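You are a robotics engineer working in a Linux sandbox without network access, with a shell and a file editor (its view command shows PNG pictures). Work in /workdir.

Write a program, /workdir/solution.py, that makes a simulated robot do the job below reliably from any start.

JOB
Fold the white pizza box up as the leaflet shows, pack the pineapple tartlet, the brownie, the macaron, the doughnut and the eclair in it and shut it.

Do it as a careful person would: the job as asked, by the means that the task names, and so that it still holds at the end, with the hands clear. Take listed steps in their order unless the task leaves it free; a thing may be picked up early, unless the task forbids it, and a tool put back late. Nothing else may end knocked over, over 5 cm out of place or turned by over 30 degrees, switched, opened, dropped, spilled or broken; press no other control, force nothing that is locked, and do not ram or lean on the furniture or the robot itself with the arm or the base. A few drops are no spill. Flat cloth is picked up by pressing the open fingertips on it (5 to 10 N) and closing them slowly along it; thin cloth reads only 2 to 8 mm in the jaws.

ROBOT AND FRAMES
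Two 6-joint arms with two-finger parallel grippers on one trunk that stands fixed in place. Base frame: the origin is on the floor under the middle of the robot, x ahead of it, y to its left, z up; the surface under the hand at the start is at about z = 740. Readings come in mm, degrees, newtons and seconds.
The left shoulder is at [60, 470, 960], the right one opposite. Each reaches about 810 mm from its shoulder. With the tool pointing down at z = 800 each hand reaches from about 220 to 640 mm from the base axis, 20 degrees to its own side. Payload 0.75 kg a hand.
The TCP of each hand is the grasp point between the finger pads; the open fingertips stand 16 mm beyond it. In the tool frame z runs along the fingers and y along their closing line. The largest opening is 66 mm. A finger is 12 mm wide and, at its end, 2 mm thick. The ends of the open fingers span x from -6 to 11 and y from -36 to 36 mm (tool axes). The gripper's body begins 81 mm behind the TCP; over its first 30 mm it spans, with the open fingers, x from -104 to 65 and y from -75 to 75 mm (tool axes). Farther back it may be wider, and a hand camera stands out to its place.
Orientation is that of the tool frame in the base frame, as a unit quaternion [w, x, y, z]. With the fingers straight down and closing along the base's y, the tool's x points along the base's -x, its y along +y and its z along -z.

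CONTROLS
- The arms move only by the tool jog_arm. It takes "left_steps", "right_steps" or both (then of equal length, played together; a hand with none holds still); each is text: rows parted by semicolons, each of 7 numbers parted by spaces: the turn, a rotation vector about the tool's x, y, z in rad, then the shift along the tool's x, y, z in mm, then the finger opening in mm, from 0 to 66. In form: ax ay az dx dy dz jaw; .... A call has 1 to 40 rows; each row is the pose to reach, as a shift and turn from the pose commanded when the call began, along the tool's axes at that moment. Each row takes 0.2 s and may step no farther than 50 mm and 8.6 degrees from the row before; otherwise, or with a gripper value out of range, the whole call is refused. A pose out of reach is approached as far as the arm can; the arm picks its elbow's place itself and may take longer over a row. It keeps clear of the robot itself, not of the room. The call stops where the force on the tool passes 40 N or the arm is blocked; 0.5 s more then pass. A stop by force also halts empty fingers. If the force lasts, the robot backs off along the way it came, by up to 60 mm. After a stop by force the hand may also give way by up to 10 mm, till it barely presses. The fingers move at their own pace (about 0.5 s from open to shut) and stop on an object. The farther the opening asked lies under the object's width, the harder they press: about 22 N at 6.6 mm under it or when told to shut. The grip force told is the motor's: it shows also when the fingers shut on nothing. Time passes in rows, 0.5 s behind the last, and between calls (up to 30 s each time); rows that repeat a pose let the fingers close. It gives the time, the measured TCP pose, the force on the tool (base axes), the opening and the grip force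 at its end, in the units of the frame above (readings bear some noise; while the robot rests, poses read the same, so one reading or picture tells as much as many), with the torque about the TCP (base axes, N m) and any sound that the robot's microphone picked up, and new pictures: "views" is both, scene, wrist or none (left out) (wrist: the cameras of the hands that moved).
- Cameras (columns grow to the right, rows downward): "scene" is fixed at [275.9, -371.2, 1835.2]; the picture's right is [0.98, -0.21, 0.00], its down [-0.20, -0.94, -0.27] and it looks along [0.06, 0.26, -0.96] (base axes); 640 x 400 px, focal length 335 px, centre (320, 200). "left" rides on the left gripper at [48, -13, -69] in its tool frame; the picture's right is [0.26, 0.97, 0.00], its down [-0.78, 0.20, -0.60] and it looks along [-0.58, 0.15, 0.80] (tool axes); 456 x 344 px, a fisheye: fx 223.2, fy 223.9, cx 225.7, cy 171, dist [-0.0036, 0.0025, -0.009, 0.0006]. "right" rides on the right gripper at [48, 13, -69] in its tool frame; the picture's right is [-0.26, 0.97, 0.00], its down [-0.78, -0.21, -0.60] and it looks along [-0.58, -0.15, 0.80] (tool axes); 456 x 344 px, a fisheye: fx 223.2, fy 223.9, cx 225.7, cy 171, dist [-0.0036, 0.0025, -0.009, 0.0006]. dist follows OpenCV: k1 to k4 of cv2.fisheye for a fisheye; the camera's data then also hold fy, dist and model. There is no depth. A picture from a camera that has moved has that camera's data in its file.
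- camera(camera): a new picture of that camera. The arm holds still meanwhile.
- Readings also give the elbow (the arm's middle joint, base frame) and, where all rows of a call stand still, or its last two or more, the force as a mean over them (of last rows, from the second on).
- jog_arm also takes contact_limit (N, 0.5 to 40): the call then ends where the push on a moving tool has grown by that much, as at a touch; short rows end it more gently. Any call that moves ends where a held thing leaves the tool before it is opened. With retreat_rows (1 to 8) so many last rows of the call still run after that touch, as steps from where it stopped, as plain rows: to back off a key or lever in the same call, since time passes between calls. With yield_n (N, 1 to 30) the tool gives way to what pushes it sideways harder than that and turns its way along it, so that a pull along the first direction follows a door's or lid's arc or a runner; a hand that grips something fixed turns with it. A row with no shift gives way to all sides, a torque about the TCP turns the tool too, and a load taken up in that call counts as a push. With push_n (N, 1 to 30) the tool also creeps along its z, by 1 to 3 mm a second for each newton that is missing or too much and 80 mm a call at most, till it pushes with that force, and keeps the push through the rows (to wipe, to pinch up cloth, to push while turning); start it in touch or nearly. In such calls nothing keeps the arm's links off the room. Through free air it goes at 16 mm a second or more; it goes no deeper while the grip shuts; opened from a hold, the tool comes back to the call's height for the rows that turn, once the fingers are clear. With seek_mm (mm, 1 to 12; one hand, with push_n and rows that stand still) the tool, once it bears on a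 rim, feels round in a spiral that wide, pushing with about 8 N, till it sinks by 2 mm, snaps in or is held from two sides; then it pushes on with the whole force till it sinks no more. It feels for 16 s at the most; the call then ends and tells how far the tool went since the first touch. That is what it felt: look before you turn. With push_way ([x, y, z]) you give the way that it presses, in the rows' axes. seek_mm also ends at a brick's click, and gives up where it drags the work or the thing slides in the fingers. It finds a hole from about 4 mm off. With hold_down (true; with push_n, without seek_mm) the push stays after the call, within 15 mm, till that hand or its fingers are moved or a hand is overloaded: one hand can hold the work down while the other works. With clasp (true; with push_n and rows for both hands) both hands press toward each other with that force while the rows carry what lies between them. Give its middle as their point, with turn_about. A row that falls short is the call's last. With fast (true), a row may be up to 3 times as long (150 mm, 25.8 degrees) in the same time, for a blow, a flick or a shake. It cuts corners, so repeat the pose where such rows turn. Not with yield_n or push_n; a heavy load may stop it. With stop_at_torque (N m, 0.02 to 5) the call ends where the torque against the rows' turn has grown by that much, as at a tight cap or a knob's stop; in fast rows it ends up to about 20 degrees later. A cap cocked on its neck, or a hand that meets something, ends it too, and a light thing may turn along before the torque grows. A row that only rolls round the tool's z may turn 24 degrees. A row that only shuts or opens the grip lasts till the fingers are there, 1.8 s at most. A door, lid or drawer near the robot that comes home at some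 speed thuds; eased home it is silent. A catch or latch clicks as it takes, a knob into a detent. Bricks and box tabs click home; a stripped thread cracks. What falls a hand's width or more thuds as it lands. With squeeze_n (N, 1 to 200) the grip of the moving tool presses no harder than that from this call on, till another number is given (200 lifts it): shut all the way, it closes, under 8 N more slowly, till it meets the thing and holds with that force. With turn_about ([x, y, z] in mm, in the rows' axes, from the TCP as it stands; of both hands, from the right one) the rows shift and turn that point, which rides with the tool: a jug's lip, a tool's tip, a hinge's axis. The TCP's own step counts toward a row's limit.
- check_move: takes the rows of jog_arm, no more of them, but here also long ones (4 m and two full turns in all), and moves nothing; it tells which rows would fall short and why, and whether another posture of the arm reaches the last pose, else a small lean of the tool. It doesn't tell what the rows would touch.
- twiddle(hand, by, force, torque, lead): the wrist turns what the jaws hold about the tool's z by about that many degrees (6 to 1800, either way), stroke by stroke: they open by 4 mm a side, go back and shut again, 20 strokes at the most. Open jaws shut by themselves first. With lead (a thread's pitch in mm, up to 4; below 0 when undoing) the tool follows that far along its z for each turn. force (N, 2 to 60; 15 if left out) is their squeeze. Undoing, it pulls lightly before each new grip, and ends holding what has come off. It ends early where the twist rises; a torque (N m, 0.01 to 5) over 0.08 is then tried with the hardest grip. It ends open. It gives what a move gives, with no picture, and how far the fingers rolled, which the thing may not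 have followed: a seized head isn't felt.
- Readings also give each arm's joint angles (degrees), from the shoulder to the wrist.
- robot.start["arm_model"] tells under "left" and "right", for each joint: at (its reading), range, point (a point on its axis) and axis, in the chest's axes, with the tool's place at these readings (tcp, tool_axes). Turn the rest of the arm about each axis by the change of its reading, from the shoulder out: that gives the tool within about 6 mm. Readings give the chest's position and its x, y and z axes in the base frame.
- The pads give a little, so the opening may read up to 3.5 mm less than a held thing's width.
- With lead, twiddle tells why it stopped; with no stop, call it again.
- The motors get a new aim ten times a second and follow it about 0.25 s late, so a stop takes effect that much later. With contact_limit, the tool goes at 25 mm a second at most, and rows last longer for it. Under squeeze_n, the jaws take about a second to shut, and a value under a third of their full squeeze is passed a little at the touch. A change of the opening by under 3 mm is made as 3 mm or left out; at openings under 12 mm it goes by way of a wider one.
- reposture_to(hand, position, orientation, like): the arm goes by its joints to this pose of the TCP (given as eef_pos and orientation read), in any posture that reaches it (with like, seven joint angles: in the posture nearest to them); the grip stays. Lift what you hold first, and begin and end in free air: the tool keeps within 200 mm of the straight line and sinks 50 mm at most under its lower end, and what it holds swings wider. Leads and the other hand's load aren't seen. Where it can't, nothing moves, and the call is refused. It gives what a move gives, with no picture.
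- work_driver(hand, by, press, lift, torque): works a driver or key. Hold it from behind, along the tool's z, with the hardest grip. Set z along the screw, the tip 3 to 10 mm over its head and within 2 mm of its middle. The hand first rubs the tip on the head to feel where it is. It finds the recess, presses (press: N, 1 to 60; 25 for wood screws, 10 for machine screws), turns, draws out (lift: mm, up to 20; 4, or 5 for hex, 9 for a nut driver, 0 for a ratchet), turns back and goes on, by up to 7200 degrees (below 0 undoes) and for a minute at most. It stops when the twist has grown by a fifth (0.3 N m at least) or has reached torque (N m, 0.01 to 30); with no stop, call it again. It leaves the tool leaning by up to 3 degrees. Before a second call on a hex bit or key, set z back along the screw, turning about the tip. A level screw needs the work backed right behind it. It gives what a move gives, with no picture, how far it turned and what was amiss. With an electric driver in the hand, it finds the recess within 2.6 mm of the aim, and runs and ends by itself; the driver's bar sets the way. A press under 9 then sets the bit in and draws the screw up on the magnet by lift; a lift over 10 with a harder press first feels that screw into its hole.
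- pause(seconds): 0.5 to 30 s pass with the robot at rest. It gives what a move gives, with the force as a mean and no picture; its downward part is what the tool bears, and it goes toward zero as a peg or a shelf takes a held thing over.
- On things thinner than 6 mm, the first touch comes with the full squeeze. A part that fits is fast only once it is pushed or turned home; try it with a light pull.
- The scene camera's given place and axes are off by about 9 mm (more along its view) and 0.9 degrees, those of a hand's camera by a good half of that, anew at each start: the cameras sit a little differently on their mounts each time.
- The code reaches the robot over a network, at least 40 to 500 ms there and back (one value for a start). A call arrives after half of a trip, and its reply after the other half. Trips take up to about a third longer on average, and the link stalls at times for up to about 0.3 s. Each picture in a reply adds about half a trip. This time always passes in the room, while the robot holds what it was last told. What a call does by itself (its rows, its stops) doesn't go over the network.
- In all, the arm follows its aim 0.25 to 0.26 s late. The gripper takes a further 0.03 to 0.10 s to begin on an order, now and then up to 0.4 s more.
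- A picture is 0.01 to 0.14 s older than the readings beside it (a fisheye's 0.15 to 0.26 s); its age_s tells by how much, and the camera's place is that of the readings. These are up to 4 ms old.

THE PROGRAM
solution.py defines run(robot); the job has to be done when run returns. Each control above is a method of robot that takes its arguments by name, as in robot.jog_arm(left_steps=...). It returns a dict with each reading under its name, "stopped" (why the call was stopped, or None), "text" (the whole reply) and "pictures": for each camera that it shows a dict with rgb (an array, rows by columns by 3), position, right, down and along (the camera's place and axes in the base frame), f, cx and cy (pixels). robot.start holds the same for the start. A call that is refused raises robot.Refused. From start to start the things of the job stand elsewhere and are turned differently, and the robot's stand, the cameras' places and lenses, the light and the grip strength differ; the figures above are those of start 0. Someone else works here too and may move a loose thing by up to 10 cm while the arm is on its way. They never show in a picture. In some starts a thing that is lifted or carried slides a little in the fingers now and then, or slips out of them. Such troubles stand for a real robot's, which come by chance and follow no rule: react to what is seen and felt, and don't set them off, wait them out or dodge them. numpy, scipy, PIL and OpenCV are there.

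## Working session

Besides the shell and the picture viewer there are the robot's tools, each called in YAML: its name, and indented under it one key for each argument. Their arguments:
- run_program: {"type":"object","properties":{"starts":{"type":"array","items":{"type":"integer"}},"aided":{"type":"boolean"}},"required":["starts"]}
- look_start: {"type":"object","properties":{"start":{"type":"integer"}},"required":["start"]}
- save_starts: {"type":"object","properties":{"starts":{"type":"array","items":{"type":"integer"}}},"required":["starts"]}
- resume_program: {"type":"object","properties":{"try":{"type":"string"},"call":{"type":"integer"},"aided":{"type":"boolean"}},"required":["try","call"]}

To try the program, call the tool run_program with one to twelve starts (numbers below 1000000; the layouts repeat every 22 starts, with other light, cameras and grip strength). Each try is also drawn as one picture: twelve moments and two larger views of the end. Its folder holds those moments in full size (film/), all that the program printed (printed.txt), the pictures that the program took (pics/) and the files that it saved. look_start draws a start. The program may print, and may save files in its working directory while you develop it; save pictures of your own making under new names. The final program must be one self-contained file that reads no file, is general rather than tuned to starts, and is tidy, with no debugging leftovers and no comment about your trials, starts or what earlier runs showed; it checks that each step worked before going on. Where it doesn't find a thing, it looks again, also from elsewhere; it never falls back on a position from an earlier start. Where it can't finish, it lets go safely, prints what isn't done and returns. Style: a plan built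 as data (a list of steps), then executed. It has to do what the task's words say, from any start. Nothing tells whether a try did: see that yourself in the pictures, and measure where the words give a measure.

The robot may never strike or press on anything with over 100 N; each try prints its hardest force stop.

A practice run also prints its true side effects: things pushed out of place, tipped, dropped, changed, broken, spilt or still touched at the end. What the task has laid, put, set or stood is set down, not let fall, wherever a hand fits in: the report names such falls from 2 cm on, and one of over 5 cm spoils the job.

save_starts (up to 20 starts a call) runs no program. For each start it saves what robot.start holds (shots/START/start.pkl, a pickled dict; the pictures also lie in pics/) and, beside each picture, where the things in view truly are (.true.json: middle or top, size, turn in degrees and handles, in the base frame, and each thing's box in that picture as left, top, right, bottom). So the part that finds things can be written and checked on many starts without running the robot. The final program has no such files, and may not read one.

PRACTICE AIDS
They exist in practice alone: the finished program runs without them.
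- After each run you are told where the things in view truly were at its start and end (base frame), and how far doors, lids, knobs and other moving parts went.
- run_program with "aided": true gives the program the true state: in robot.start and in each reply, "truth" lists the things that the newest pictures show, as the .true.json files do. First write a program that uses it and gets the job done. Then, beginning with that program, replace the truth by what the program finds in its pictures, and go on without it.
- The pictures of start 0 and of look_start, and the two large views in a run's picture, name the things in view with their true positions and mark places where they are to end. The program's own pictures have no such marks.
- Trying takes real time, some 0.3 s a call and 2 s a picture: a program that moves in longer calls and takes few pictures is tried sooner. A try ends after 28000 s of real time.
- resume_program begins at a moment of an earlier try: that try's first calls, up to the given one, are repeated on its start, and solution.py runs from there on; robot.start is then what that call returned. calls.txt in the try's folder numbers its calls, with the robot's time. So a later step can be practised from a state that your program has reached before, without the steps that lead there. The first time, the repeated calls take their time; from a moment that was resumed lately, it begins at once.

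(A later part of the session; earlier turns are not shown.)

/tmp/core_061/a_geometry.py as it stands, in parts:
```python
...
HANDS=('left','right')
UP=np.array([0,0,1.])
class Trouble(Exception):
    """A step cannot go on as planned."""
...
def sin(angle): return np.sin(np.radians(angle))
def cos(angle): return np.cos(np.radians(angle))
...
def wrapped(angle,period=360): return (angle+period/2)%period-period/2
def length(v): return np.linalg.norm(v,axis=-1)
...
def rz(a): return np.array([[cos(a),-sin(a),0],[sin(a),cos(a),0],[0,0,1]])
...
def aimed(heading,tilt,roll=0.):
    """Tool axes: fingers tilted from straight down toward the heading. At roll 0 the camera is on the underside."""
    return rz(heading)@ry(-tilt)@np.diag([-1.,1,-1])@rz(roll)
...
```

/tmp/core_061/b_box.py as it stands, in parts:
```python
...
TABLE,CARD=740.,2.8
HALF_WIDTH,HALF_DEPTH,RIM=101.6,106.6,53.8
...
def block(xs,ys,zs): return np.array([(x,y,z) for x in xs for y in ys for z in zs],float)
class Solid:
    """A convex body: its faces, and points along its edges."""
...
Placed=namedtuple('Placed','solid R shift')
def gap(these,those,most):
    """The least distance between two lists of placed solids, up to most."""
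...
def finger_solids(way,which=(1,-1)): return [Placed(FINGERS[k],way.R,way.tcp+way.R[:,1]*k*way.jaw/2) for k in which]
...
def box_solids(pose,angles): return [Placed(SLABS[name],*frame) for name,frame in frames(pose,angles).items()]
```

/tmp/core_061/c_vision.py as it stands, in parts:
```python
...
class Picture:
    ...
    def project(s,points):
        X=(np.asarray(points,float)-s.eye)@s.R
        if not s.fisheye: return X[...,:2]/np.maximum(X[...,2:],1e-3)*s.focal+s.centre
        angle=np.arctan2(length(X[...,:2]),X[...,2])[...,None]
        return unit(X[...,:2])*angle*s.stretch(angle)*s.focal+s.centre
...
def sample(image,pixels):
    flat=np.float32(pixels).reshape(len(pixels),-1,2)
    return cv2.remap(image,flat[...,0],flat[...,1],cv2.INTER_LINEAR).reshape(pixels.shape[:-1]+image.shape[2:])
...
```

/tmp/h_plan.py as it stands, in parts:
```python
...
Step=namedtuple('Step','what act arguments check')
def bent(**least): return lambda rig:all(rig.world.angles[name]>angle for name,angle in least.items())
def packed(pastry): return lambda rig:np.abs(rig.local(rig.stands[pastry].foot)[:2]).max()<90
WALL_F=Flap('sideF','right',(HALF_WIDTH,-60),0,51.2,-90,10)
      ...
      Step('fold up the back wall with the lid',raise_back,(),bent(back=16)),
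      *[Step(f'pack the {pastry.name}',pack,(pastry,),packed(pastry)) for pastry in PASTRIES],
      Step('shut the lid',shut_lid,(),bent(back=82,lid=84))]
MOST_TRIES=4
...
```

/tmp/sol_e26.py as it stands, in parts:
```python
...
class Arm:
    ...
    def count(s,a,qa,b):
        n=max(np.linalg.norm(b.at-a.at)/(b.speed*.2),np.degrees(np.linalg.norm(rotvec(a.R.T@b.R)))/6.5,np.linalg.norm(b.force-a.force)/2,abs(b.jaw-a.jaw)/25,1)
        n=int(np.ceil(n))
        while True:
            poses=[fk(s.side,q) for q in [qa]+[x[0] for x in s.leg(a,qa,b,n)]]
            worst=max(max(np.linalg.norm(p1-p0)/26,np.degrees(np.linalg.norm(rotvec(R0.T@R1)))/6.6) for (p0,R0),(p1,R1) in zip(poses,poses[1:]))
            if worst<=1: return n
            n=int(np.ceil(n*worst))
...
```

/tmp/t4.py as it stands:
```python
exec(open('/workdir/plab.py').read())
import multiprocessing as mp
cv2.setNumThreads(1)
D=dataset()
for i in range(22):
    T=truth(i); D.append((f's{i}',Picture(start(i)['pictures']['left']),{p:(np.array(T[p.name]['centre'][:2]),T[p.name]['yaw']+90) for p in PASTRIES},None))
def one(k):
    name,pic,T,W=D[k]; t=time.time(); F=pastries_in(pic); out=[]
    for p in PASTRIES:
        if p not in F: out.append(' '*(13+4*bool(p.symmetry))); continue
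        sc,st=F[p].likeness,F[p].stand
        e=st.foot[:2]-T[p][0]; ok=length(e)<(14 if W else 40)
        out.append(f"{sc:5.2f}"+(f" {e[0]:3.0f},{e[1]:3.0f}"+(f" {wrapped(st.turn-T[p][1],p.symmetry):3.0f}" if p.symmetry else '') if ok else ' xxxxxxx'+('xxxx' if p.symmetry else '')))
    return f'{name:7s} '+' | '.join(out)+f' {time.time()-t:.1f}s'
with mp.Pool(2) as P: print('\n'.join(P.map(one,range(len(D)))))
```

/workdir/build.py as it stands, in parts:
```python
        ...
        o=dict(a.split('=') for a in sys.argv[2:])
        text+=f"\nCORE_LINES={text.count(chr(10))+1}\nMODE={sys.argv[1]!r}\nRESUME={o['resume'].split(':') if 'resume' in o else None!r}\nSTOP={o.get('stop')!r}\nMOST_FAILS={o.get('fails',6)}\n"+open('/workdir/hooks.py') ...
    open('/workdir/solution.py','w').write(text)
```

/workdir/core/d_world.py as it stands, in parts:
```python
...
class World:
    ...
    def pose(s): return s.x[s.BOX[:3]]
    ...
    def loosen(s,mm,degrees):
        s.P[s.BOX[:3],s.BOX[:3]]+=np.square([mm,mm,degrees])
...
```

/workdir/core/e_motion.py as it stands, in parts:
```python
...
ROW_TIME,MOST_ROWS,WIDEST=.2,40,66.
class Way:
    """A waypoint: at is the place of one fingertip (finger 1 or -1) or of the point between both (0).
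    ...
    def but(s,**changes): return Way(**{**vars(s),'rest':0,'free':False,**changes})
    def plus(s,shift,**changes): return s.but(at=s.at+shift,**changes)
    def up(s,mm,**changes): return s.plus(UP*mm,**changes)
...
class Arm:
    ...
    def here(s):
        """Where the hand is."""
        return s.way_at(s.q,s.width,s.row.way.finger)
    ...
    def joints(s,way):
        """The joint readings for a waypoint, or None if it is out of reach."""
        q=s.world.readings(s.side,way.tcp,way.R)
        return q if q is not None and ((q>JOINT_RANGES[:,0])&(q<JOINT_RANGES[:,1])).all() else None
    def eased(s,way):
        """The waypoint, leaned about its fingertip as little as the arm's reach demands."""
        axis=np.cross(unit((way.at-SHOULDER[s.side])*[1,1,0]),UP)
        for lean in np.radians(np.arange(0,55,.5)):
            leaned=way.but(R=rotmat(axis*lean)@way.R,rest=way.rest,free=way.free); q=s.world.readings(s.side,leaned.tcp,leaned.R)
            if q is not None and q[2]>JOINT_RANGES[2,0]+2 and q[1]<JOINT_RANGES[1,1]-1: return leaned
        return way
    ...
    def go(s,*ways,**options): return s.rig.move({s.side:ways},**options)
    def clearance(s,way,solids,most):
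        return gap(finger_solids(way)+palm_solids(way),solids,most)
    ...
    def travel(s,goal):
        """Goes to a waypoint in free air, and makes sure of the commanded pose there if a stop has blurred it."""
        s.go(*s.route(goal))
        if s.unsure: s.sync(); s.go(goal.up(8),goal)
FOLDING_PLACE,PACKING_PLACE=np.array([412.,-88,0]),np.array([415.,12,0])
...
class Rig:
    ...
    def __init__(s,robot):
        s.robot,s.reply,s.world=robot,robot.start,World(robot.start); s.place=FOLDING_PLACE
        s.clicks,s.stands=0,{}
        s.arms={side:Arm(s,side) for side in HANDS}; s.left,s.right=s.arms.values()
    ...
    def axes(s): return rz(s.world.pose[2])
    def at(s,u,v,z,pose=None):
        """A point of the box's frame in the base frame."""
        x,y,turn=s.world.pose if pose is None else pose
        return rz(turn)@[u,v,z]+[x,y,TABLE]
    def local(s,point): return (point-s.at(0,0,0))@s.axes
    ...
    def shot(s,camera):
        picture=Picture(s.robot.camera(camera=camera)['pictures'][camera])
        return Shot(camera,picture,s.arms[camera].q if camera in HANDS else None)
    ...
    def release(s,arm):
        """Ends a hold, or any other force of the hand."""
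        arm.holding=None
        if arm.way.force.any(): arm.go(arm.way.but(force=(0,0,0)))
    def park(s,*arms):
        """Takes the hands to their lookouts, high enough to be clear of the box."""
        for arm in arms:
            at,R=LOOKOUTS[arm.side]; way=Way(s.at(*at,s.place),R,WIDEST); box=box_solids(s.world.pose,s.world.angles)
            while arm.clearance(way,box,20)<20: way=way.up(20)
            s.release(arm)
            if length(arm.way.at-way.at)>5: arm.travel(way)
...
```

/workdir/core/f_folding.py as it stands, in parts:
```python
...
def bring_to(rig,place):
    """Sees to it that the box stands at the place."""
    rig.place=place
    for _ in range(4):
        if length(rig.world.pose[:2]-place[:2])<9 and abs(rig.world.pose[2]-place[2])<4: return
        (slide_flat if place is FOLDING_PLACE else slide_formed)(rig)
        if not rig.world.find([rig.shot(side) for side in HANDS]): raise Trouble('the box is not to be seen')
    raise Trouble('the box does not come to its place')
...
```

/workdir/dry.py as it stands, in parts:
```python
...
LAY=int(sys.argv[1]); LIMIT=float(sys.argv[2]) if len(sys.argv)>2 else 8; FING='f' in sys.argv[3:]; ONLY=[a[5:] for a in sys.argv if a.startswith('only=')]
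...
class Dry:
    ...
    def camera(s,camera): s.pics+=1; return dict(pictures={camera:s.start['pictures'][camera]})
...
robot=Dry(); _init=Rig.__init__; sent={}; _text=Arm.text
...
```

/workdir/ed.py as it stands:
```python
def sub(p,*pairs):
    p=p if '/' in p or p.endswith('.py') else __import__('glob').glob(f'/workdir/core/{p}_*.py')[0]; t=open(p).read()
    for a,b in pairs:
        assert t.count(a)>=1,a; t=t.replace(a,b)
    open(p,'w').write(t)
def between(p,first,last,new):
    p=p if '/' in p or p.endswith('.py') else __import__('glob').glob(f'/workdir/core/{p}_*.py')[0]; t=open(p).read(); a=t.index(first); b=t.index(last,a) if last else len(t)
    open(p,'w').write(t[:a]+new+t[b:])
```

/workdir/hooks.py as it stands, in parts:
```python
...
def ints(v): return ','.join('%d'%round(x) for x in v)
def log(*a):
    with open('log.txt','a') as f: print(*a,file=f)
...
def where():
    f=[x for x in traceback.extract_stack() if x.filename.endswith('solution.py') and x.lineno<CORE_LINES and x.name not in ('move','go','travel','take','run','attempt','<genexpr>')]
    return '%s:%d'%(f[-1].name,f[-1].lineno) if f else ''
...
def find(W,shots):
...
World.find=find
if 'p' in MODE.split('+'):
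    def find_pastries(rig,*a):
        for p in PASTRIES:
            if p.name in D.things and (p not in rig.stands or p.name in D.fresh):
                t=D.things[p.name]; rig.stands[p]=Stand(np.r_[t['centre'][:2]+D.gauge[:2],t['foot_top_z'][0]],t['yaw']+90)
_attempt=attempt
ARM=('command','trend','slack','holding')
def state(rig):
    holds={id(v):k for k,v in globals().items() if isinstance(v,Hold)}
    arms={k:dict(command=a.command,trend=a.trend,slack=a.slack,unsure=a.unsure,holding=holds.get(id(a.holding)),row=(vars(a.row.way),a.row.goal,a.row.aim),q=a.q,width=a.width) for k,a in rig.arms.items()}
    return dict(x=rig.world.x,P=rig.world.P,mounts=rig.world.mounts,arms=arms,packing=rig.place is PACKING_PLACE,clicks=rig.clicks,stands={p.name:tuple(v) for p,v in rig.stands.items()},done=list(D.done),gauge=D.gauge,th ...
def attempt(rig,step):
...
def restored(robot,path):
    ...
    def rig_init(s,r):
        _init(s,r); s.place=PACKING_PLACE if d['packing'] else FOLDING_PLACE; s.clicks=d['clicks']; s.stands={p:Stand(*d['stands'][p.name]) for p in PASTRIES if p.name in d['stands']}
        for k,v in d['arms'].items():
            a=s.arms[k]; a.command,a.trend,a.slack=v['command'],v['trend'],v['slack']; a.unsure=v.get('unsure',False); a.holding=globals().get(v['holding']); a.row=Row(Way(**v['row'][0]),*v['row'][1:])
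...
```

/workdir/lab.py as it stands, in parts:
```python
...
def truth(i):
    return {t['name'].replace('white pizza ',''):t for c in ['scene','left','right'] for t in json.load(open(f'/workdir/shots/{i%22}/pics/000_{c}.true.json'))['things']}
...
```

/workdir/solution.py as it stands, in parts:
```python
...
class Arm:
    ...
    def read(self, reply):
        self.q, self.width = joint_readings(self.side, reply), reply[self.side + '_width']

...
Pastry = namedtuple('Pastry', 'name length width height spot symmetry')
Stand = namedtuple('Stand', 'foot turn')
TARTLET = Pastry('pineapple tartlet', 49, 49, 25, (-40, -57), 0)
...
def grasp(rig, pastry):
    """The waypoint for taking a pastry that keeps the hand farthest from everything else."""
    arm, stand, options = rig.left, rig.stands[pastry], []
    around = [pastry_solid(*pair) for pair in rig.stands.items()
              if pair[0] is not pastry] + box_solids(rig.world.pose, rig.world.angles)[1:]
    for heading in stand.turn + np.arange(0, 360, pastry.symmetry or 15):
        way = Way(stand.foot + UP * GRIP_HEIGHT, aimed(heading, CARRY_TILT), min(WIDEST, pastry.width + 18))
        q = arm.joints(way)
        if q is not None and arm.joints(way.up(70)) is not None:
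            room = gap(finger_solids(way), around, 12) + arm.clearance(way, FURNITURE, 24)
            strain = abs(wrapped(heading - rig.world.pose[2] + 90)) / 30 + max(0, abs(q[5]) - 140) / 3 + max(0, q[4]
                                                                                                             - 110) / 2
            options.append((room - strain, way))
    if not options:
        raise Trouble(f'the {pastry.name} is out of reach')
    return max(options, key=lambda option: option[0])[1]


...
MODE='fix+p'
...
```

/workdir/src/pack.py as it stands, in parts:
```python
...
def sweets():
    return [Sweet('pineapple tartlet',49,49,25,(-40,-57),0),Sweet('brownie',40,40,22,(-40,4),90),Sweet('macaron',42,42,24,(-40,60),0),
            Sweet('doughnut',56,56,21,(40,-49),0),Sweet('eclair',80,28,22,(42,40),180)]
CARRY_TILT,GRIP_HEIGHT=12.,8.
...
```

```bash
cd /workdir; cat > core/g_packing.py <<'E'
'## Finding the pastries'
class Pastry(namedtuple('Pastry','name length width height rounding symmetry spot level least layers')):
    """A pastry: its size, the turn that repeats its outline (0 if round), and its spot in the box.

    layers paint it from the rim inward: depth, redness, yellowness and lightness. level is the height at which
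    these colours show, and least the likeness from which it counts as seen.
    """
TARTLET=Pastry('pineapple tartlet',49,49,25,24.5,0,(-40,-57),20,.52,((0,.22,.5,-.55),(4,.18,.72,-.3),(19,.5,.65,-.7)))
BROWNIE=Pastry('brownie',40,40,22,3,90,(-40,4),12,.68,((0,.26,.1,-1),(8,.27,.22,-.85)))
MACARON=Pastry('macaron',42,42,24,21,0,(-40,60),14,.58,((0,.44,-.17,0),))
DOUGHNUT=Pastry('doughnut',56,56,21,28,0,(40,-49),14,.45,((0,.01,.03,.28),(18,.04,.07,-.1),(22,.15,.22,-1.25)))
ECLAIR=Pastry('eclair',80,28,22,14,180,(42,40),12,.58,((0,.3,.38,-.6),(4,.34,.16,-1)))
PASTRIES=(TARTLET,BROWNIE,MACARON,DOUGHNUT,ECLAIR)
Stand=namedtuple('Stand','foot turn')
FOOT,GRAIN=TABLE+3.5,2.
def softened(colours): return cv2.GaussianBlur(np.float32(colours),(0,0),1.)*np.float32([3,1.6,1])
def plan_view(picture):
    """Points at the pastries' middle height, and how much redder, yellower and lighter than its ground each looks.

    Also tells at which of them a pastry would be seen whole and from above.
    """
    (x,y,z),plane=picture.eye,FOOT+12; steep=.8*(z-plane); reach=steep+55
    y,x=np.mgrid[max(y-reach,-200):min(y+reach,620):GRAIN,max(x-reach,185):min(x+reach,680):GRAIN]
    points=np.stack([x,y,np.full(x.shape,plane)],-1); pixels=picture.project(points)
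    colours=np.log(sample(cv2.GaussianBlur(np.float32(picture.rgb),(0,0),.8),pixels)+6)@np.float32([[1,0,.33],[-1,1,.33],[0,-1,.33]])
    seen=((pixels>1)&(pixels<np.array(picture.rgb.shape[1::-1])-2)).all(-1); lit=seen&(sample(picture.clear,pixels)>1)
    colours-=np.median(colours[lit] if lit.any() else colours,0); black=~lit&(cv2.blur(colours[...,0],(3,3))<.1)
    fingers=ndimage.binary_propagation(ndimage.binary_erosion(black,iterations=5),mask=black)
    seen&=~ndimage.binary_dilation(fingers,iterations=2)
    ground=(cv2.medianBlur(np.uint8(np.clip(colours*lit[...,None]*[250,250,100]+128,0,255)),61)-128.)/[250,250,100]
    whole=(cv2.blur(np.float32(seen),(23,23))>.85)&(length((points-picture.eye)[...,:2])<steep)&(x>235)
    return points,softened(np.clip(colours-ground,-1.35,[1,1.2,.35])*seen[...,None]),whole
def portrait(pastry,turn):
    """What plan_view should give for a pastry, and which cells count."""
    y,x=np.mgrid[-52:53:GRAIN,-52:53:GRAIN]
    corner=np.abs(np.dstack([x,y])@rz(turn)[:2,:2])-np.array([pastry.length,pastry.width])/2+pastry.rounding
    inset=pastry.rounding-length(np.maximum(corner,0))-np.minimum(corner.max(2),0); look=np.zeros((*x.shape,3))
    for depth,*colour in pastry.layers: look+=np.clip((inset-depth)/2+1,0,1)[...,None]*(colour-look)
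    return softened(look),np.float32(np.clip(inset/4+(1.3 if pastry is DOUGHNUT else 2.6),0,1))
def sightings(picture,plan,pastry):
    """The likenesses (1 is perfect, 0 bare ground) and stands at which the picture's plan view looks like the pastry."""
    (points,colours,whole),turns,scores=plan,np.arange(0,pastry.symmetry or 1,7.5),[]
    for turn in turns:
        look,counts=portrait(pastry,turn)
        overlap=sum(cv2.filter2D(colours[...,k],-1,look[...,k]*counts) for k in range(3))
        scores.append((2*overlap-cv2.filter2D(np.square(colours).sum(2),-1,counts))/(np.square(look).sum(2)*counts).sum())
    scores=np.array(scores); best=scores.max(0)
    for row,column in np.argwhere(whole&(best>.2)&(best==ndimage.maximum_filter(best,15))):
        near=np.s_[max(0,row-4):row+5,max(0,column-4):column+5]; weights=np.maximum(scores[:,near[0],near[1]]-best[row,column]+.05,0)
        point=picture.ground(picture.project(np.average(points[near],(0,1),weights.sum(0))),FOOT+pastry.level)
        turn=turns[scores[:,row,column].argmax()]; turn+=np.average(wrapped(turns-turn,pastry.symmetry or 1),weights=weights.sum((1,2)))
        yield best[row,column],Stand(point-pastry.level*UP,turn)
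class Stock:
    """Where the pastries stand. Those in the box are kept in its frame, so that they move with it."""
    def __init__(s,rig): s.rig,s.loose,s.packed=rig,{},{}
    @property
    def stands(s):
        return {**s.loose,**{pastry:Stand(s.rig.at(*foot),turn+s.rig.world.pose[2]) for pastry,(foot,turn) in s.packed.items()}}
    def forget(s,pastry): s.loose.pop(pastry,None); s.packed.pop(pastry,None)
    def note(s,pastry,stand):
        s.forget(pastry); foot=s.rig.local(stand.foot)
        if np.abs(foot[:2]).max()<106-pastry.width/2: s.packed[pastry]=Stand(foot,stand.turn-s.rig.world.pose[2])
        else: s.loose[pastry]=stand
    def glance(s):
        """Notes the pastries that the left camera sees, and tells which these are. Expected ones need less likeness."""
        picture=s.rig.world.view(s.rig.shot('left')); plan,known,options,seen=plan_view(picture),s.stands,[],{}
        for pastry in PASTRIES:
            for likeness,stand in sightings(picture,plan,pastry):
                expected=pastry in known and length(stand.foot-known[pastry].foot)<16
                if likeness+.2*expected>pastry.least and (expected or pastry not in s.packed): options.append((likeness+.1*expected,pastry,stand))
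        for _,pastry,stand in sorted(options,key=lambda option:-option[0]):
            if pastry not in seen and all(length(stand.foot-other)>32 for other in seen.values()):
                seen[pastry]=stand.foot; s.note(pastry,stand)
        return seen
    def confirm(s,pastry,within):
        """Tells whether the pastry is seen where it was; forgets where it was if it is not seen at all."""
        before,now=s.stands[pastry].foot,s.glance().get(pastry)
        if now is None: s.forget(pastry)
        return now is not None and length(now-before)<within
TRAY_VIEWS=[Way((410,y,1000),aimed(-90,0),WIDEST,rest=2) for y in (390,290,190)]
OTHER_VIEWS=[Way((x,y,940),aimed(0,0),WIDEST,rest=2) for x,y in ((340,230),(440,200),(540,230),(540,400),(440,430),(340,400))]
def box_view(rig): return rig.way((0,20,240),aimed(-90,0),WIDEST,rest=2)
def find_pastries(rig,*pastries):
    """Looks from one place after the other until it knows where the pastries stand."""
    for view in (*TRAY_VIEWS,box_view(rig),*OTHER_VIEWS,None):
        missing=[pastry.name for pastry in pastries if pastry not in rig.stock.stands]
        if not missing: return
        if not view: raise Trouble('not to be seen: '+', '.join(missing))
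        rig.release(rig.left); rig.left.travel(view); rig.stock.glance()
'## Packing'
CARRY_TILT,GRIP_HEIGHT,OVER_PASTRIES,OVER_RIM=12.,8.,37.,63.
LEAFLET=np.vstack([block((590,900),(-100,500),(TABLE,)),block((780,900),(-100,500),(TABLE+265,))])
PLATFORM=block((-100,170),(-610,610),(790,833))
FURNITURE=[Placed(Solid(corners,15.),np.eye(3),np.zeros(3)) for corners in (LEAFLET,PLATFORM)]
def pastry_solid(pastry,stand):
    ring=[(1,1),(1,-1),(-1,1),(-1,-1)] if pastry.symmetry else [(cos(a),sin(a)) for a in range(0,360,30)]
    corners=[(a*pastry.length/2,b*pastry.width/2,z) for a,b in ring for z in (0,pastry.height)]
    return Placed(Solid(np.array(corners)),rz(stand.turn),stand.foot)
def obstacles(rig,pastry):
    """The other pastries and the panels of the box."""
    others=[pastry_solid(*pair) for pair in rig.stock.stands.items() if pair[0] is not pastry]
    return others+box_solids(rig.world.pose,rig.world.angles)[1:]
def grasp(rig,pastry):
    """The waypoint for taking a pastry that keeps the hand farthest from everything else."""
    arm,stand,around,options=rig.left,rig.stock.stands[pastry],obstacles(rig,pastry),[]
    for heading in stand.turn+np.arange(0,360,pastry.symmetry or 15):
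        way=arm.eased(Way(stand.foot+UP*GRIP_HEIGHT,aimed(heading,CARRY_TILT),min(WIDEST,pastry.width+18))); q=arm.joints(way)
        if q is not None and arm.joints(arm.eased(way.up(70))) is not None:
            room=gap(finger_solids(way),around,12)+arm.clearance(way,FURNITURE,24)
            strain=abs(wrapped(heading-rig.world.pose[2]+90))/30+max(0,abs(q[5])-140)/3+max(0,q[4]-110)/2
            options.append((room-strain,way))
    if not options: raise Trouble(f'the {pastry.name} is out of reach')
    return max(options,key=lambda option:option[0])[1]
def pick_up(rig,pastry):
    """Makes sure of the pastry's place from above and from close by, and grips it gently. Tells if it is in the hand."""
    arm=rig.left; arm.travel(grasp(rig,pastry).up(70,rest=2))
    if not rig.stock.confirm(pastry,25): return False
    take=grasp(rig,pastry); arm.go(take.up(28,rest=2)); miss=(arm.here.at-arm.way.at)*[1,1,0]
    if rig.stock.confirm(pastry,10):
        arm.go(take.plus(-.7*miss,speed=40,rest=1)); arm.go(arm.way.but(jaw=pastry.width,pinch=True,rest=6),squeeze_n=4)
        if pastry.width-15<arm.width<pastry.width+6: return True
        arm.go(arm.way.but(jaw=WIDEST,pinch=False,rest=2),squeeze_n=200)
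    arm.go(arm.way.up(50))
    return False
def free_spot(rig,pastry):
    """The pastry's spot in the box or, if something lies there, the nearest one with room for it and the fingers."""
    def room(spot):
        way=rig.way((*spot,CARD+GRIP_HEIGHT),aimed(-90,CARRY_TILT),pastry.width+9)
        return gap([pastry_solid(pastry,Stand(rig.at(*spot,CARD),rig.world.pose[2]+90)),*finger_solids(way)],around,5)
    around=obstacles(rig,pastry); spots=[pastry.spot]+[(u,v) for u in range(-60,61,12) for v in range(-72,73,12)]
    spots.sort(key=lambda spot:length(np.subtract(spot,pastry.spot)))
    return next((spot for spot in spots if room(spot)>=5),None) or max(spots,key=room)
def put_in(rig,pastry):
    """Carries the pastry low, lifts it over the front wall, sets it down and looks whether it lies there."""
    def holding(v,z,**more): return rig.way((u,v,z+height),aimed(-90,CARRY_TILT),pastry.width,pinch=True,**{'speed':150,**more})
    arm,stock,reach=rig.left,rig.stock,pastry.length/2+8
    height=arm.here.at[2]-FOOT; stock.forget(pastry); u,v=free_spot(rig,pastry)
    if rig.local(arm.way.at)[1]>HALF_DEPTH+reach+30:
        arm.go(arm.way.up(OVER_PASTRIES-3,speed=80),holding(HALF_DEPTH+reach+25,OVER_PASTRIES),slips=0)
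        rig.world.loosen(2,.6); rig.world.find([rig.shot('right')]); rising=holding(HALF_DEPTH+reach,OVER_RIM)
    else: rising=arm.way.up(OVER_RIM,speed=80)
    arm.go(rising,holding(max(v,98-reach),OVER_RIM),holding(v,OVER_PASTRIES-3),holding(v,CARD-1.5,speed=50,rest=1),slips=0)
    clear=arm.way.but(jaw=min(WIDEST,pastry.width+9),pinch=False,rest=2)
    arm.go(clear,clear.up(35,speed=100),clear.up(70,jaw=WIDEST,speed=120,rest=2),squeeze_n=200)
    stock.note(pastry,Stand(rig.at(u,v,CARD),rig.world.pose[2]+90)); stock.confirm(pastry,16)
def pack(rig,pastry):
    """Takes a pastry from wherever it stands into the box."""
    bring_to(rig,PACKING_PLACE); rig.park(rig.right); rig.release(rig.left)
    for _ in range(5):
        find_pastries(rig,pastry)
        if pastry in rig.stock.packed: return
        if pick_up(rig,pastry): return put_in(rig,pastry)
    raise Trouble(f'the {pastry.name} is not to be gripped')
def look_over(rig):
    """Makes sure that all the pastries lie in the box, looking closely at any that does not show from high up."""
    rig.left.travel(box_view(rig)); rig.look(*HANDS); seen=rig.stock.glance()
    for pastry in PASTRIES:
        if pastry not in seen:
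            rig.left.travel(Way(rig.stock.stands[pastry].foot+UP*85,rig.axes@aimed(-90,CARRY_TILT),WIDEST,rest=2)); rig.stock.confirm(pastry,16)
E
cp /tmp/h_plan.py core/h_plan.py; python - <<'E'
from ed import *
sub('h',("def packed(pastry): return lambda rig:np.abs(rig.local(rig.stands[pastry].foot)[:2]).max()<90","def packed(*pastries): return lambda rig:all(pastry in rig.stock.packed for pastry in pastries)"),
("      *[Step(f'pack the","      Step('find the pastries',find_pastries,PASTRIES,bent()),\n      *[Step(f'pack the"),
("      Step('shut the lid'","      Step('look over the packed box',look_over,(),packed(*PASTRIES)),\n      Step('shut the lid'"))
sub('e',("s.clicks,s.stands=0,{}","s.clicks,s.stock=0,Stock(s)"))
between('hooks.py',"if 'p' in MODE","_attempt=attempt",'''_glance=Stock.glance; _sightings=sightings
def sightings(picture,plan,pastry):
    out=list(_sightings(picture,plan,pastry)); D.sight[pastry]=out; D.pic=picture; return out
def glance(s):
    D.sight={}; known=s.stands; t0=_time.process_time(); seen=_glance(s); out=[]
    pickle.dump(dict(raw=D.raw['left'],eye=D.pic.eye,R=D.pic.R,things={k:D.things[k] for k in D.fresh},gauge=D.gauge,known={p.name:tuple(v) for p,v in known.items()},where=where()),open(f'gl{D.n}.pkl','wb'))
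    for p in PASTRIES:
        t=D.things.get(p.name); T=None if t is None else np.array(t['centre'][:2])+D.gauge[:2]
        if p in seen:
            l,st=[x for x in D.sight[p] if x[1].foot is seen[p]][0]
            out.append(f'{p.name[:3]} {l:.2f} '+(ints(seen[p][:2]) if T is None else 'e'+ints(seen[p][:2]-T)+(f" {wrapped(st.turn-t['yaw']-90,p.symmetry):.0f}d" if p.symmetry else '')+(f" tilt{t['tilt']}" if t.get('tilt') else ''))+(' in' if p in s.packed else ''))
        elif D.sight[p] and max(x[0] for x in D.sight[p])>p.least-.2: out.append(f'({p.name[:3]} {max(x[0] for x in D.sight[p]):.2f})')
    log('  glance',D.n,where(),' | '.join(out))
    return seen
Stock.glance=glance
''')
sub('hooks.py',("stands={p.name:tuple(v) for p,v in rig.stands.items()}","stands={p.name:tuple(v) for p,v in rig.stock.stands.items()}"),
("s.stands={p:Stand(*d['stands'][p.name]) for p in PASTRIES if p.name in d['stands']}","[s.stock.note(p,Stand(*d['stands'][p.name])) for p in PASTRIES if p.name in d['stands']]"))
between('dry.py','def find_pastries','_attempt=attempt','''def glance(s):
    robot.camera('left')
    for p in PASTRIES:
        t=truth(LAY)[p.name]
        if p not in s.stands: s.note(p,Stand(np.r_[t['centre'][:2],744.],t['yaw']+90))
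    return {p:v.foot for p,v in s.stands.items()}
Stock.glance=glance
''')
between('/tmp/t4.py','def one(k)','with mp','''def one(k):
    name,pic,T,W=D[k]; t=time.time(); plan=plan_view(pic); out=[]
    for p in PASTRIES:
        S=list(sightings(pic,plan,p)); good=[(l,s) for l,s in S if length(s.foot[:2]-T[p][0])<(14 if W else 48)]; bad=[l for l,s in S if length(s.foot[:2]-T[p][0])>=(14 if W else 48)]
        o=''
        if good: l,s=max(good,key=lambda x:x[0]); e=s.foot[:2]-T[p][0]; o=f'{l:.2f}'+(f' {e[0]:.0f},{e[1]:.0f}' if W else '')
        if bad and max(bad)>p.least-.1: o+=f' X{max(bad):.2f}'
        out.append(o.ljust(16))
    return f'{name:7s} '+'|'.join(out)
''')
E
python /tmp/t4.py; python dry.py 17 6 f only=pack only=find_pastries only=look_over only=shut_lid
```

```text
0/342   0.83 -3,2       |                |                |                |                
0/348   0.80 -0,1       |                |                |                |                
0/350                   |0.86 -1,1       |                |                | X0.60          
0/357                   |0.83 -1,1       |                |                | X0.60          
0/359                   |                |0.94 -1,1       |                |                
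0/365                   |                |0.85 -0,1       |                |                
0/367                   |                |                |0.63 -2,1       |                
0/374                   |                |                |0.82 0,-1       |                
0/376                   |                |                |                |0.91 -2,-0      
0/382                   | X0.60          |0.83 1,0        |                |0.95 -0,0       
19/318  0.83 -1,-1      |                |0.85 -1,-2      |                |                
19/324  0.81 -2,1       |                |                |                |                
19/326                  |0.86 -2,-1      |                |                | X0.57          
19/333                  |0.84 -3,-0      |                |                | X0.59          
19/335                  |                |0.96 -1,-2      |                |                
19/341                  |0.69 -3,6       |0.84 -1,0       |                |                
19/343                  |                |                |0.77 -3,-0      |                
19/350  0.70 -0,2       |                |                |0.77 -2,-1      |                
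19/352                  | X0.58          |                |                |0.76 -2,1       
19/358                  |                |0.82 -2,-2      |                |                
8/280   0.84 -3,-0      |0.86 1,-4       |                |                | X0.58          
8/287   0.80 -1,-0      |                |                |                |                
8/289                   |0.87 -2,-1      |                |                | X0.59          
8/295                   |                |                |                |                
8/297                   | X0.61          |0.94 -2,-1      |                |                
8/304                   |                |0.87 -1,-1      |                |                
8/306                   | X0.88          |                |                | X0.57          
8/312                   |0.83 -1,0       |                |                | X0.60          
8/315                   |                |                | X0.79          |                
8/321                   |                |                |0.81 -1,-1      |                
s0      0.86 X0.45      |0.93 X0.67      |                |                |0.90 X0.54      
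s1                      | X0.63          |0.96            |0.71            |0.95            
s2      0.80            | X0.65          |0.95            |0.55            |0.87            
s3       X0.44          |0.90 X0.68      |0.94            |0.41            |0.76 X0.55      
s4      0.75            | X0.61          |0.92            |0.45            |0.92 X0.64      
s5      0.80 X0.48      |0.84            |0.95            |0.62            |0.95 X0.60      
s6       X0.42          |0.94            |0.96            |0.65            |0.61 X0.55      
s7      0.85 X0.42      |0.87 X0.68      |0.97            |0.66            |0.85 X0.62      
s8      0.86 X0.42      |0.92 X0.61      |0.97            |0.73            |0.93 X0.57      
s9      0.83            | X0.58          |0.95            |0.72            |0.97            
s10     0.84            |0.91 X0.65      |0.96            |0.28            |0.93 X0.52      
s11     0.84 X0.45      |0.91 X0.67      |0.95            |                |0.87 X0.54      
s12     0.84 X0.44      |0.88 X0.68      |0.96            |0.70            |0.82 X0.58      
s13     0.83            |0.85            |0.96            |0.49            | X0.58          
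s14     0.83            |                |0.97            |0.56            | X0.57          
s15                     |0.92 X0.62      |0.96            |0.61            |0.94 X0.56      
s16     0.83            | X0.68          |0.96            |0.66            |0.93            
s17     0.86            |0.93 X0.62      |0.96            |0.70            |0.95 X0.56      
s18     0.87 X0.43      |0.94            |0.95            |0.68            |0.92 X0.57      
s19     0.84            |0.77 X0.63      |0.97            |0.70            |0.94 X0.53      
s20     0.84 X0.50      |0.91 X0.58      |0.85            |                |0.91 X0.57      
s21                     |0.84 X0.59      |0.96            |0.70            |0.88 X0.57      
   138 release 166 | left base 0 finger+ 0/9
   177 hold 180 | left front 0 finger+ 6/15 | left top -1 finger+ 14/15 | left inner 1 finger- 6/15
   179 push_lid 230 | right lid -3 finger+ 6/20 | right lip -5 finger+ 8/20 | right body -2 rail/lip 12/20
   180 release 166 | left front 0 finger+ 0/8 | left top -1 finger+ 7/8 | left inner 1 finger- 0/8
   182 swing_lid_over 251 | right body 0 forearm/lip 5/6
   184 shut_lid 260 | right body -32 wrist/lid 6/15 | right lid -1 finger- 14/15
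   188 shut_lid 265 | right body -18 mount/lid 0/2 | right lid -1 finger+ 1/2
The box is folded, packed and shut.
17 time 680 calls 190 pics 95 cpu 6
```

```bash
cd /workdir; cat build.py | head -40; for i in 0 1 2 3 5 6 7 11 14 16 18 20; do echo $i; done | xargs -P2 -I{} python dry.py {} 6 f only=pack only=find_pastries only=look_over 2>&1 | grep -v "release 166\|is folded"
```

```text
"""python build.py [MODE(dev|fix[+p]) [resume=060_start3:57] [stop=WORDS] [fails=N]] : core/*.py -> solution.py, formatted; dev appends the logging hooks."""
import ast,sys,glob,io,tokenize,re
WIDTH=120
class Selfish(ast.NodeTransformer):
    def visit_ClassDef(s,node):
        for f in node.body:
            if isinstance(f,ast.FunctionDef) and f.args.args and f.args.args[0].arg=='s':
                for n in ast.walk(f):
                    if isinstance(n,ast.Name) and n.id=='s': n.id='self'
                    if isinstance(n,ast.arg) and n.arg=='s': n.arg='self'
        return node
def tokens(text):
    return [t for t in tokenize.generate_tokens(io.StringIO(text).readline) if t.string.strip()]
def wrap(line):
    """Breaks one logical line inside its brackets, as shallowly as will do."""
    if len(line)<=WIDTH: return [line]
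    indent=len(line)-len(line.lstrip()); text=line.strip()
    try: T=tokens(text+(' pass' if text.endswith(':') else ''))
    except Exception: return [line]
    T=[t for t in T if t.start[1]<len(text)]; breaks=[]; stack=[]; infor=[]; fs=0
    for i,t in enumerate(T):
        if t.type==tokenize.FSTRING_START: fs+=1
        if t.type==tokenize.FSTRING_END: fs-=1; continue
        if fs: continue
        if t.type==tokenize.OP and t.string in '([{': stack.append(t.end[1]); infor.append(False); breaks.append((t.end[1],len(stack),None,6,tuple(stack)))
        elif t.type==tokenize.OP and t.string in ')]}': stack.pop(); infor.pop()
        elif stack and t.string=='for': breaks.append((t.start[1],len(stack),stack[-1],0,tuple(stack))); infor[-1]=True
        elif stack and t.string=='in': infor[-1]=False
        elif stack and t.string==',' and not infor[-1]: breaks.append((T[i+1].start[1],len(stack),stack[-1],1,tuple(stack)))
        elif stack and t.string in ('if','else','and','or'): breaks.append((t.start[1],len(stack),stack[-1],2,tuple(stack)))
        elif stack and t.string in '+-*@&|' and text[t.start[1]-1]==' ' and text[t.end[1]]==' ': breaks.append((t.start[1],len(stack),stack[-1],5,tuple(stack)))
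    best={}
    def solve(start,col,cols):
        key=(start,col,tuple(sorted(cols.items())))
        if key in best: return best[key]
        if col+len(text)-start<=WIDTH: r=(0,[' '*col+text[start:]])
        else:
            r=(1e9,[' '*col+text[start:]])
            options=[b for b in breaks if start<b[0] and col+len(text[start:b[0]].rstrip())<=WIDTH]
            for pos,depth,opener,cost,st in sorted(options,key=lambda b:(b[1]*4+b[3],-b[0]))[:6]:
0 time 677 calls 190 pics 95 cpu 5
1 time 683 calls 190 pics 95 cpu 6
2 time 682 calls 190 pics 95 cpu 6
3 time 681 calls 190 pics 95 cpu 6
5 time 680 calls 190 pics 95 cpu 5
6 time 678 calls 190 pics 95 cpu 5
7 time 678 calls 190 pics 95 cpu 5
11 time 679 calls 190 pics 95 cpu 6
14 time 678 calls 190 pics 95 cpu 6
16 time 681 calls 190 pics 95 cpu 5
18 time 677 calls 190 pics 95 cpu 5
20 time 680 calls 190 pics 95 cpu 6
```

```bash
cd /workdir; tail -22 build.py; cat >> hooks.py <<'E'
START=int(os.getcwd().split('start')[-1]) if 'start' in os.getcwd() else -1
INJECT={}
exec(open('/workdir/inject.py').read())
E
cat > inject.py <<'E'
if START in (2,11):
    _astride=astride_lip
    def astride_lip(rig,lid,lip,*a,**k):
        first=not any('FAILED shut' in l for l in open('log.txt'))
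        return _astride(rig,*((82,122) if first and lid>82 else (lid,lip)),*a,**k)
if START==13:
    _swing=swing_lid_over
    def swing_lid_over(rig):
        r=_swing(rig)
        if not any('FAILED shut' in l for l in open('log.txt')): raise Trouble('injected')
        return r
E
python build.py dev fails=7; python -c "import ast;ast.parse(open('/workdir/solution.py').read())"
```

```text
            plain=not doc and '"""' not in l
            if l.count('"""')==1: doc=not doc
            if plain:
                m=re.match(r'(\s*(?:return|[\w., *]+ =) )\((.*)\)$',l)
                if m and len(l)-2<=WIDTH:
                    try:
                        if isinstance(ast.parse(m[2],mode='eval').body,ast.Tuple) and not m[2].endswith(','): l=m[1]+m[2]
                    except SyntaxError: pass
                out+=wrap(l)
            else: out+=[l]
        was=kind
    text='\n'.join(out)+'\n'
    tree.body=[n for i,n in enumerate(tree.body) if i==0 or not (isinstance(n,ast.Expr) and isinstance(n.value,ast.Constant))]
    assert ast.dump(ast.parse(text))==ast.dump(tree)
    return text
def core(): return pretty('\n'.join(open(f).read() for f in sorted(glob.glob('/workdir/core/*.py'))))
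if __name__=='__main__':
    text=core(); print(text.count('\n'),'lines; long:',[i+1 for i,l in enumerate(text.split('\n')) if len(l)>WIDTH])
    if len(sys.argv)>1:
        o=dict(a.split('=') for a in sys.argv[2:])
        text+=f"\nCORE_LINES={text.count(chr(10))+1}\nMODE={sys.argv[1]!r}\nRESUME={o['resume'].split(':') if 'resume' in o else None!r}\nSTOP={o.get('stop')!r}\nMOST_FAILS={o.get('fails',6)}\n"+open('/workdir/hooks.py').read()
    open('/workdir/solution.py','w').write(text)
1949 lines; long: [1555, 1663, 1786]
```

run_program:
  starts: [1,2,3,4,5,6,7,10,11,12,13,14]
  aided: true

```text
start 1: the program ran to its end; ended at 630 s after 281 calls; force stops 4, the hardest at 44 N; side effects: none; picture: runs/062_start1/film.png
truly, at the start (base frame, mm): white pizza box middle [431.0, -83.0, 741.0], turned 163.0 degrees; pineapple tartlet middle [525.0, 353.0, 756.0], turned 58.0 degrees; white pizza box inside top [431.0, -84.0, 743.0], turned 163.0 degrees; brownie middle [471.0, 267.0, 755.0], turned 70.0 degrees; macaron middle [459.0, 401.0, 756.0], turned 58.0 degrees; doughnut middle [388.0, 436.0, 754.0], turned 58.0 degrees; eclair middle [367.0, 333.0, 755.0], turned 66.0 degrees; white pizza box right side middle [310.0, -46.0, 741.0], turned to 0.0 degrees (shut 90.0, open 0.0); white pizza box right front ear middle [348.0, 80.0, 741.0], turned to -0.0 degrees (shut 90.0, open 0.0); baking tray middle [432.0, 352.0, 746.0], turned 58.0 degrees; white pizza box front wall middle [469.0, 44.0, 741.0], turned to -0.0 degrees (shut 90.0, open 0.0); white pizza box right back ear middle [272.0, -173.0, 741.0], turned to 0.0 degrees (shut 90.0, open 0.0); white pizza box wall top middle [477.0, 72.0, 741.0], turned to -0.0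 degrees (shut 90.0, open 0.0); white pizza box inner wall middle [486.0, 99.0, 741.0], turned to 0.0 degrees (shut 90.0, open 0.0); white pizza box back wall middle [394.0, -210.0, 741.0], turned to -0.0 degrees (shut 90.0, open 0.0); white pizza box left side middle [553.0, -119.0, 741.0], turned to 0.0 degrees (shut 90.0, open 0.0)
truly, at the end (base frame, mm): white pizza box middle [420.0, 11.0, 742.0], turned 179.0 degrees; pineapple tartlet middle [525.0, 353.0, 756.0], turned 58.0 degrees; white pizza box inside top [420.0, 10.0, 743.0], turned 179.0 degrees; brownie middle [471.0, 267.0, 755.0], turned 70.0 degrees; macaron middle [459.0, 401.0, 756.0], turned 58.0 degrees; doughnut middle [388.0, 436.0, 754.0], turned 58.0 degrees; eclair middle [367.0, 333.0, 755.0], turned 66.0 degrees; white pizza box lid middle [417.0, -248.0, 741.0], turned to 0.0 degrees (shut 90.0, open 0.0); white pizza box wall top middle [422.0, 115.0, 793.0], turned to 83.1 degrees (shut 90.0, open 0.0); white pizza box front wall middle [422.0, 118.0, 767.0], turned to 89.5 degrees (shut 90.0, open 0.0); white pizza box inner wall middle [421.0, 111.0, 768.0], turned to 96.0 degrees (shut 90.0, open 0.0); white pizza box lid flap middle [415.0, -371.0, 742.0], turned to 0.2 degrees (shut 90.0, open 0.0); white pizza box left lid wing middle [534.0, -253.0, 742.0], turned to 0.3 degrees (shut 90.0, open 0.0); white pizza box right lid wing middle [299.0, -250.0, 742.0], turned to 0.2 degrees (shut 90.0, open 0.0); baking tray middle [432.0, 352.0, 746.0], turned 58.0 degrees; white pizza box back wall middle [418.0, -121.0, 741.0], turned to -0.0 degrees (shut 90.0, open 0.0)
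truly, parts that move: white pizza box right side turns from 90 (shut) to 0 (open) degrees: 0 at the start, 0 to 150.2 on the way, 89.8 at the end; white pizza box right front ear turns from 90 (shut) to 0 (open) degrees: -0 at the start, -41.2 to 172 on the way, 89.6 at the end; white pizza box front wall turns from 90 (shut) to 0 (open) degrees: -0 at the start, -0.2 to 90.4 on the way, 89.5 at the end; white pizza box right back ear turns from 90 (shut) to 0 (open) degrees: 0 at the start, -41.2 to 168.4 on the way, 90 at the end; white pizza box wall top turns from 90 (shut) to 0 (open) degrees: -0 at the start, -0 to 97.5 on the way, 83.1 at the end; white pizza box inner wall turns from 90 (shut) to 0 (open) degrees: 0 at the start, -0.1 to 100.2 on the way, 96 at the end; white pizza box back wall turns from 90 (shut) to 0 (open) degrees: -0 at the start, -0.1 to 0.2 on the way, -0 at the end; white pizza box left side turns from 90 (shut) to 0 (open) degrees: 0 at the start, 0 to 161 on the way, 91.4 at the end
#205 Trouble with "fold the near wing of the lid": stopped in row 3 (right hand): the force on the tool passed its limit at 40 N (the readings are from aft
#224 Trouble with "fold the near wing of the lid": stopped in row 13 (right hand): the force on the tool passed its limit at 44 N (the readings are from af
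#243 Trouble with "fold the near wing of the lid": stopped in row 13 (right hand): the force on the tool passed its limit at 41 N (the readings are from af
#262 Trouble with "fold the near wing of the lid": stopped in row 13 (right hand): the force on the tool passed its limit at 43 N (the readings are from af
#281 Not done: fold the near wing of the lid; fold the far wing of the lid; fold the lip of the lid; lift the lid off the table; fold up the back wall with
end t629 cpu11 11 steps

start 2: the program ran to its end; ended at 552 s after 216 calls; force stops 3, the hardest at 51 N; side effects: none; picture: runs/062_start2/film.png
truly, at the start (base frame, mm): white pizza box middle [441.0, -81.0, 741.0], turned 174.0 degrees; pineapple tartlet middle [539.0, 340.0, 756.0], turned 68.0 degrees; white pizza box inside top [441.0, -83.0, 743.0], turned 174.0 degrees; brownie middle [500.0, 246.0, 755.0], turned 80.0 degrees; macaron middle [466.0, 376.0, 756.0], turned 68.0 degrees; doughnut middle [390.0, 399.0, 754.0], turned 68.0 degrees; eclair middle [387.0, 294.0, 755.0], turned 76.0 degrees; baking tray middle [448.0, 323.0, 746.0], turned 68.0 degrees; white pizza box right side middle [315.0, -69.0, 741.0], turned to 0.0 degrees (shut 90.0, open 0.0); white pizza box right front ear middle [328.0, 63.0, 741.0], turned to -0.0 degrees (shut 90.0, open 0.0); white pizza box front wall middle [454.0, 50.0, 741.0], turned to -0.0 degrees (shut 90.0, open 0.0); white pizza box right back ear middle [302.0, -200.0, 741.0], turned to 0.0 degrees (shut 90.0, open 0.0); white pizza box wall top middle [457.0, 79.0, 741.0], turned to -0.0 degrees (shut 90.0, open 0.0); white pizza box inner wall middle [460.0, 107.0, 741.0], turned to 0.0 degrees (shut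 90.0, open 0.0); white pizza box back wall middle [428.0, -213.0, 741.0], turned to -0.0 degrees (shut 90.0, open 0.0); white pizza box left side middle [568.0, -94.0, 741.0], turned to 0.0 degrees (shut 90.0, open 0.0)
truly, at the end (base frame, mm): white pizza box middle [417.0, -89.0, 741.0], turned 179.0 degrees; pineapple tartlet middle [539.0, 340.0, 756.0], turned 68.0 degrees; white pizza box inside top [417.0, -91.0, 743.0], turned 179.0 degrees; brownie middle [500.0, 246.0, 755.0], turned 80.0 degrees; macaron middle [466.0, 376.0, 756.0], turned 68.0 degrees; doughnut middle [390.0, 399.0, 754.0], turned 68.0 degrees; eclair middle [387.0, 294.0, 755.0], turned 76.0 degrees; white pizza box wall top middle [420.0, 51.0, 782.0], turned to 55.2 degrees (shut 90.0, open 0.0); white pizza box inner wall middle [419.0, 28.0, 796.0], turned to 53.5 degrees (shut 90.0, open 0.0); white pizza box lid middle [411.0, -348.0, 742.0], turned to -0.1 degrees (shut 90.0, open 0.0); white pizza box front wall middle [419.0, 35.0, 760.0], turned to 47.1 degrees (shut 90.0, open 0.0); white pizza box right front ear middle [347.0, 14.0, 766.0], turned to 92.7 degrees (shut 90.0, open 0.0); white pizza box lid flap middle [409.0, -471.0, 741.0], turned to 0.0 degrees (shut 90.0, open 0.0); white pizza box right lid wing middle [294.0, -349.0, 742.0], turned to 0.1 degrees (shut 90.0, open 0.0); white pizza box left lid wing middle [528.0, -354.0, 742.0], turned to 0.1 degrees (shut 90.0, open 0.0); white pizza box left front ear middle [491.0, 12.0, 766.0], turned to 90.9 degrees (shut 90.0, open 0.0)
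truly, parts that move: white pizza box right side turns from 90 (shut) to 0 (open) degrees: 0 at the start, 0 to 158 on the way, 91.1 at the end; white pizza box right front ear turns from 90 (shut) to 0 (open) degrees: -0 at the start, -68.4 to 171.7 on the way, 92.7 at the end; white pizza box front wall turns from 90 (shut) to 0 (open) degrees: -0 at the start, -0.2 to 88.8 on the way, 47.1 at the end; white pizza box right back ear turns from 90 (shut) to 0 (open) degrees: 0 at the start, -68.3 to 170.8 on the way, 92.2 at the end; white pizza box wall top turns from 90 (shut) to 0 (open) degrees: -0 at the start, -0 to 97.7 on the way, 55.2 at the end; white pizza box inner wall turns from 90 (shut) to 0 (open) degrees: 0 at the start, 0 to 86.1 on the way, 53.5 at the end; white pizza box back wall turns from 90 (shut) to 0 (open) degrees: -0 at the start, -0 to 0.2 on the way, 0 at the end; white pizza box left side turns from 90 (shut) to 0 (open) degrees: 0 at the start, 0 to 160.2 on the way, 91.1 at the end
#147 Trouble with "roll the inner wall over until its tabs click": the tabs have not clicked home
#161 Trouble with "roll the inner wall over until its tabs click": stopped in row 8 (left hand): the force on the tool passed its limit at 51 N (the readin
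#179 Trouble with "roll the inner wall over until its tabs click": stopped in row 8 (left hand): the force on the tool passed its limit at 49 N (the readin
#197 Trouble with "roll the inner wall over until its tabs click": stopped in row 7 (left hand): the force on the tool passed its limit at 40 N (the readin
#216 Not done: roll the inner wall over until its tabs click; fold the near wing of the lid; fold the far wing of the lid; fold the lip of the lid; lift th
end t550 cpu9 10 steps

start 3: the program ran to its end; ended at 761 s after 326 calls; force stops 0; side effects: none; picture: runs/062_start3/film.png
truly, at the start (base frame, mm): white pizza box middle [420.0, -80.0, 741.0], turned -164.0 degrees; pineapple tartlet middle [509.0, 272.0, 756.0], turned 10.0 degrees; white pizza box inside top [421.0, -81.0, 743.0], turned -164.0 degrees; brownie middle [408.0, 254.0, 755.0], turned 22.0 degrees; macaron middle [500.0, 353.0, 756.0], turned 10.0 degrees; doughnut middle [478.0, 429.0, 754.0], turned 10.0 degrees; eclair middle [388.0, 375.0, 755.0], turned 18.0 degrees; white pizza box right front ear middle [262.0, 13.0, 741.0], turned to -0.0 degrees (shut 90.0, open 0.0); white pizza box front wall middle [384.0, 47.0, 741.0], turned to -0.0 degrees (shut 90.0, open 0.0); white pizza box wall top middle [376.0, 75.0, 741.0], turned to -0.0 degrees (shut 90.0, open 0.0); white pizza box inner wall middle [368.0, 102.0, 741.0], turned to 0.0 degrees (shut 90.0, open 0.0); white pizza box right side middle [298.0, -115.0, 741.0], turned to 0.0 degrees (shut 90.0, open 0.0); white pizza box left front ear middle [506.0, 82.0, 741.0], turned to -0.0 degrees (shut 90.0, open 0.0); white pizza box left side middle [543.0, -45.0, 741.0], turned to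 0.0 degrees (shut 90.0, open 0.0); white pizza box right back ear middle [334.0, -241.0, 741.0], turned to 0.0 degrees (shut 90.0, open 0.0); white pizza box back wall middle [457.0, -207.0, 741.0], turned to -0.0 degrees (shut 90.0, open 0.0)
truly, at the end (base frame, mm): white pizza box wall top middle [407.0, 113.0, 793.0], turned to 84.2 degrees (shut 90.0, open 0.0); white pizza box front wall middle [407.0, 117.0, 767.0], turned to 89.5 degrees (shut 90.0, open 0.0); white pizza box inner wall middle [407.0, 110.0, 768.0], turned to 95.0 degrees (shut 90.0, open 0.0); baking tray middle [445.0, 340.0, 746.0], turned 10.0 degrees; white pizza box back wall middle [406.0, -97.0, 767.0], turned to 89.7 degrees (shut 90.0, open 0.0); white pizza box lid middle [407.0, 5.0, 789.0], turned to 92.1 degrees (shut 90.0, open 0.0); white pizza box right side middle [306.0, 10.0, 767.0], turned to 91.2 degrees (shut 90.0, open 0.0); white pizza box left side middle [508.0, 9.0, 767.0], turned to 91.2 degrees (shut 90.0, open 0.0); leaflet middle [723.0, 223.0, 873.0], turned -97.0 degrees
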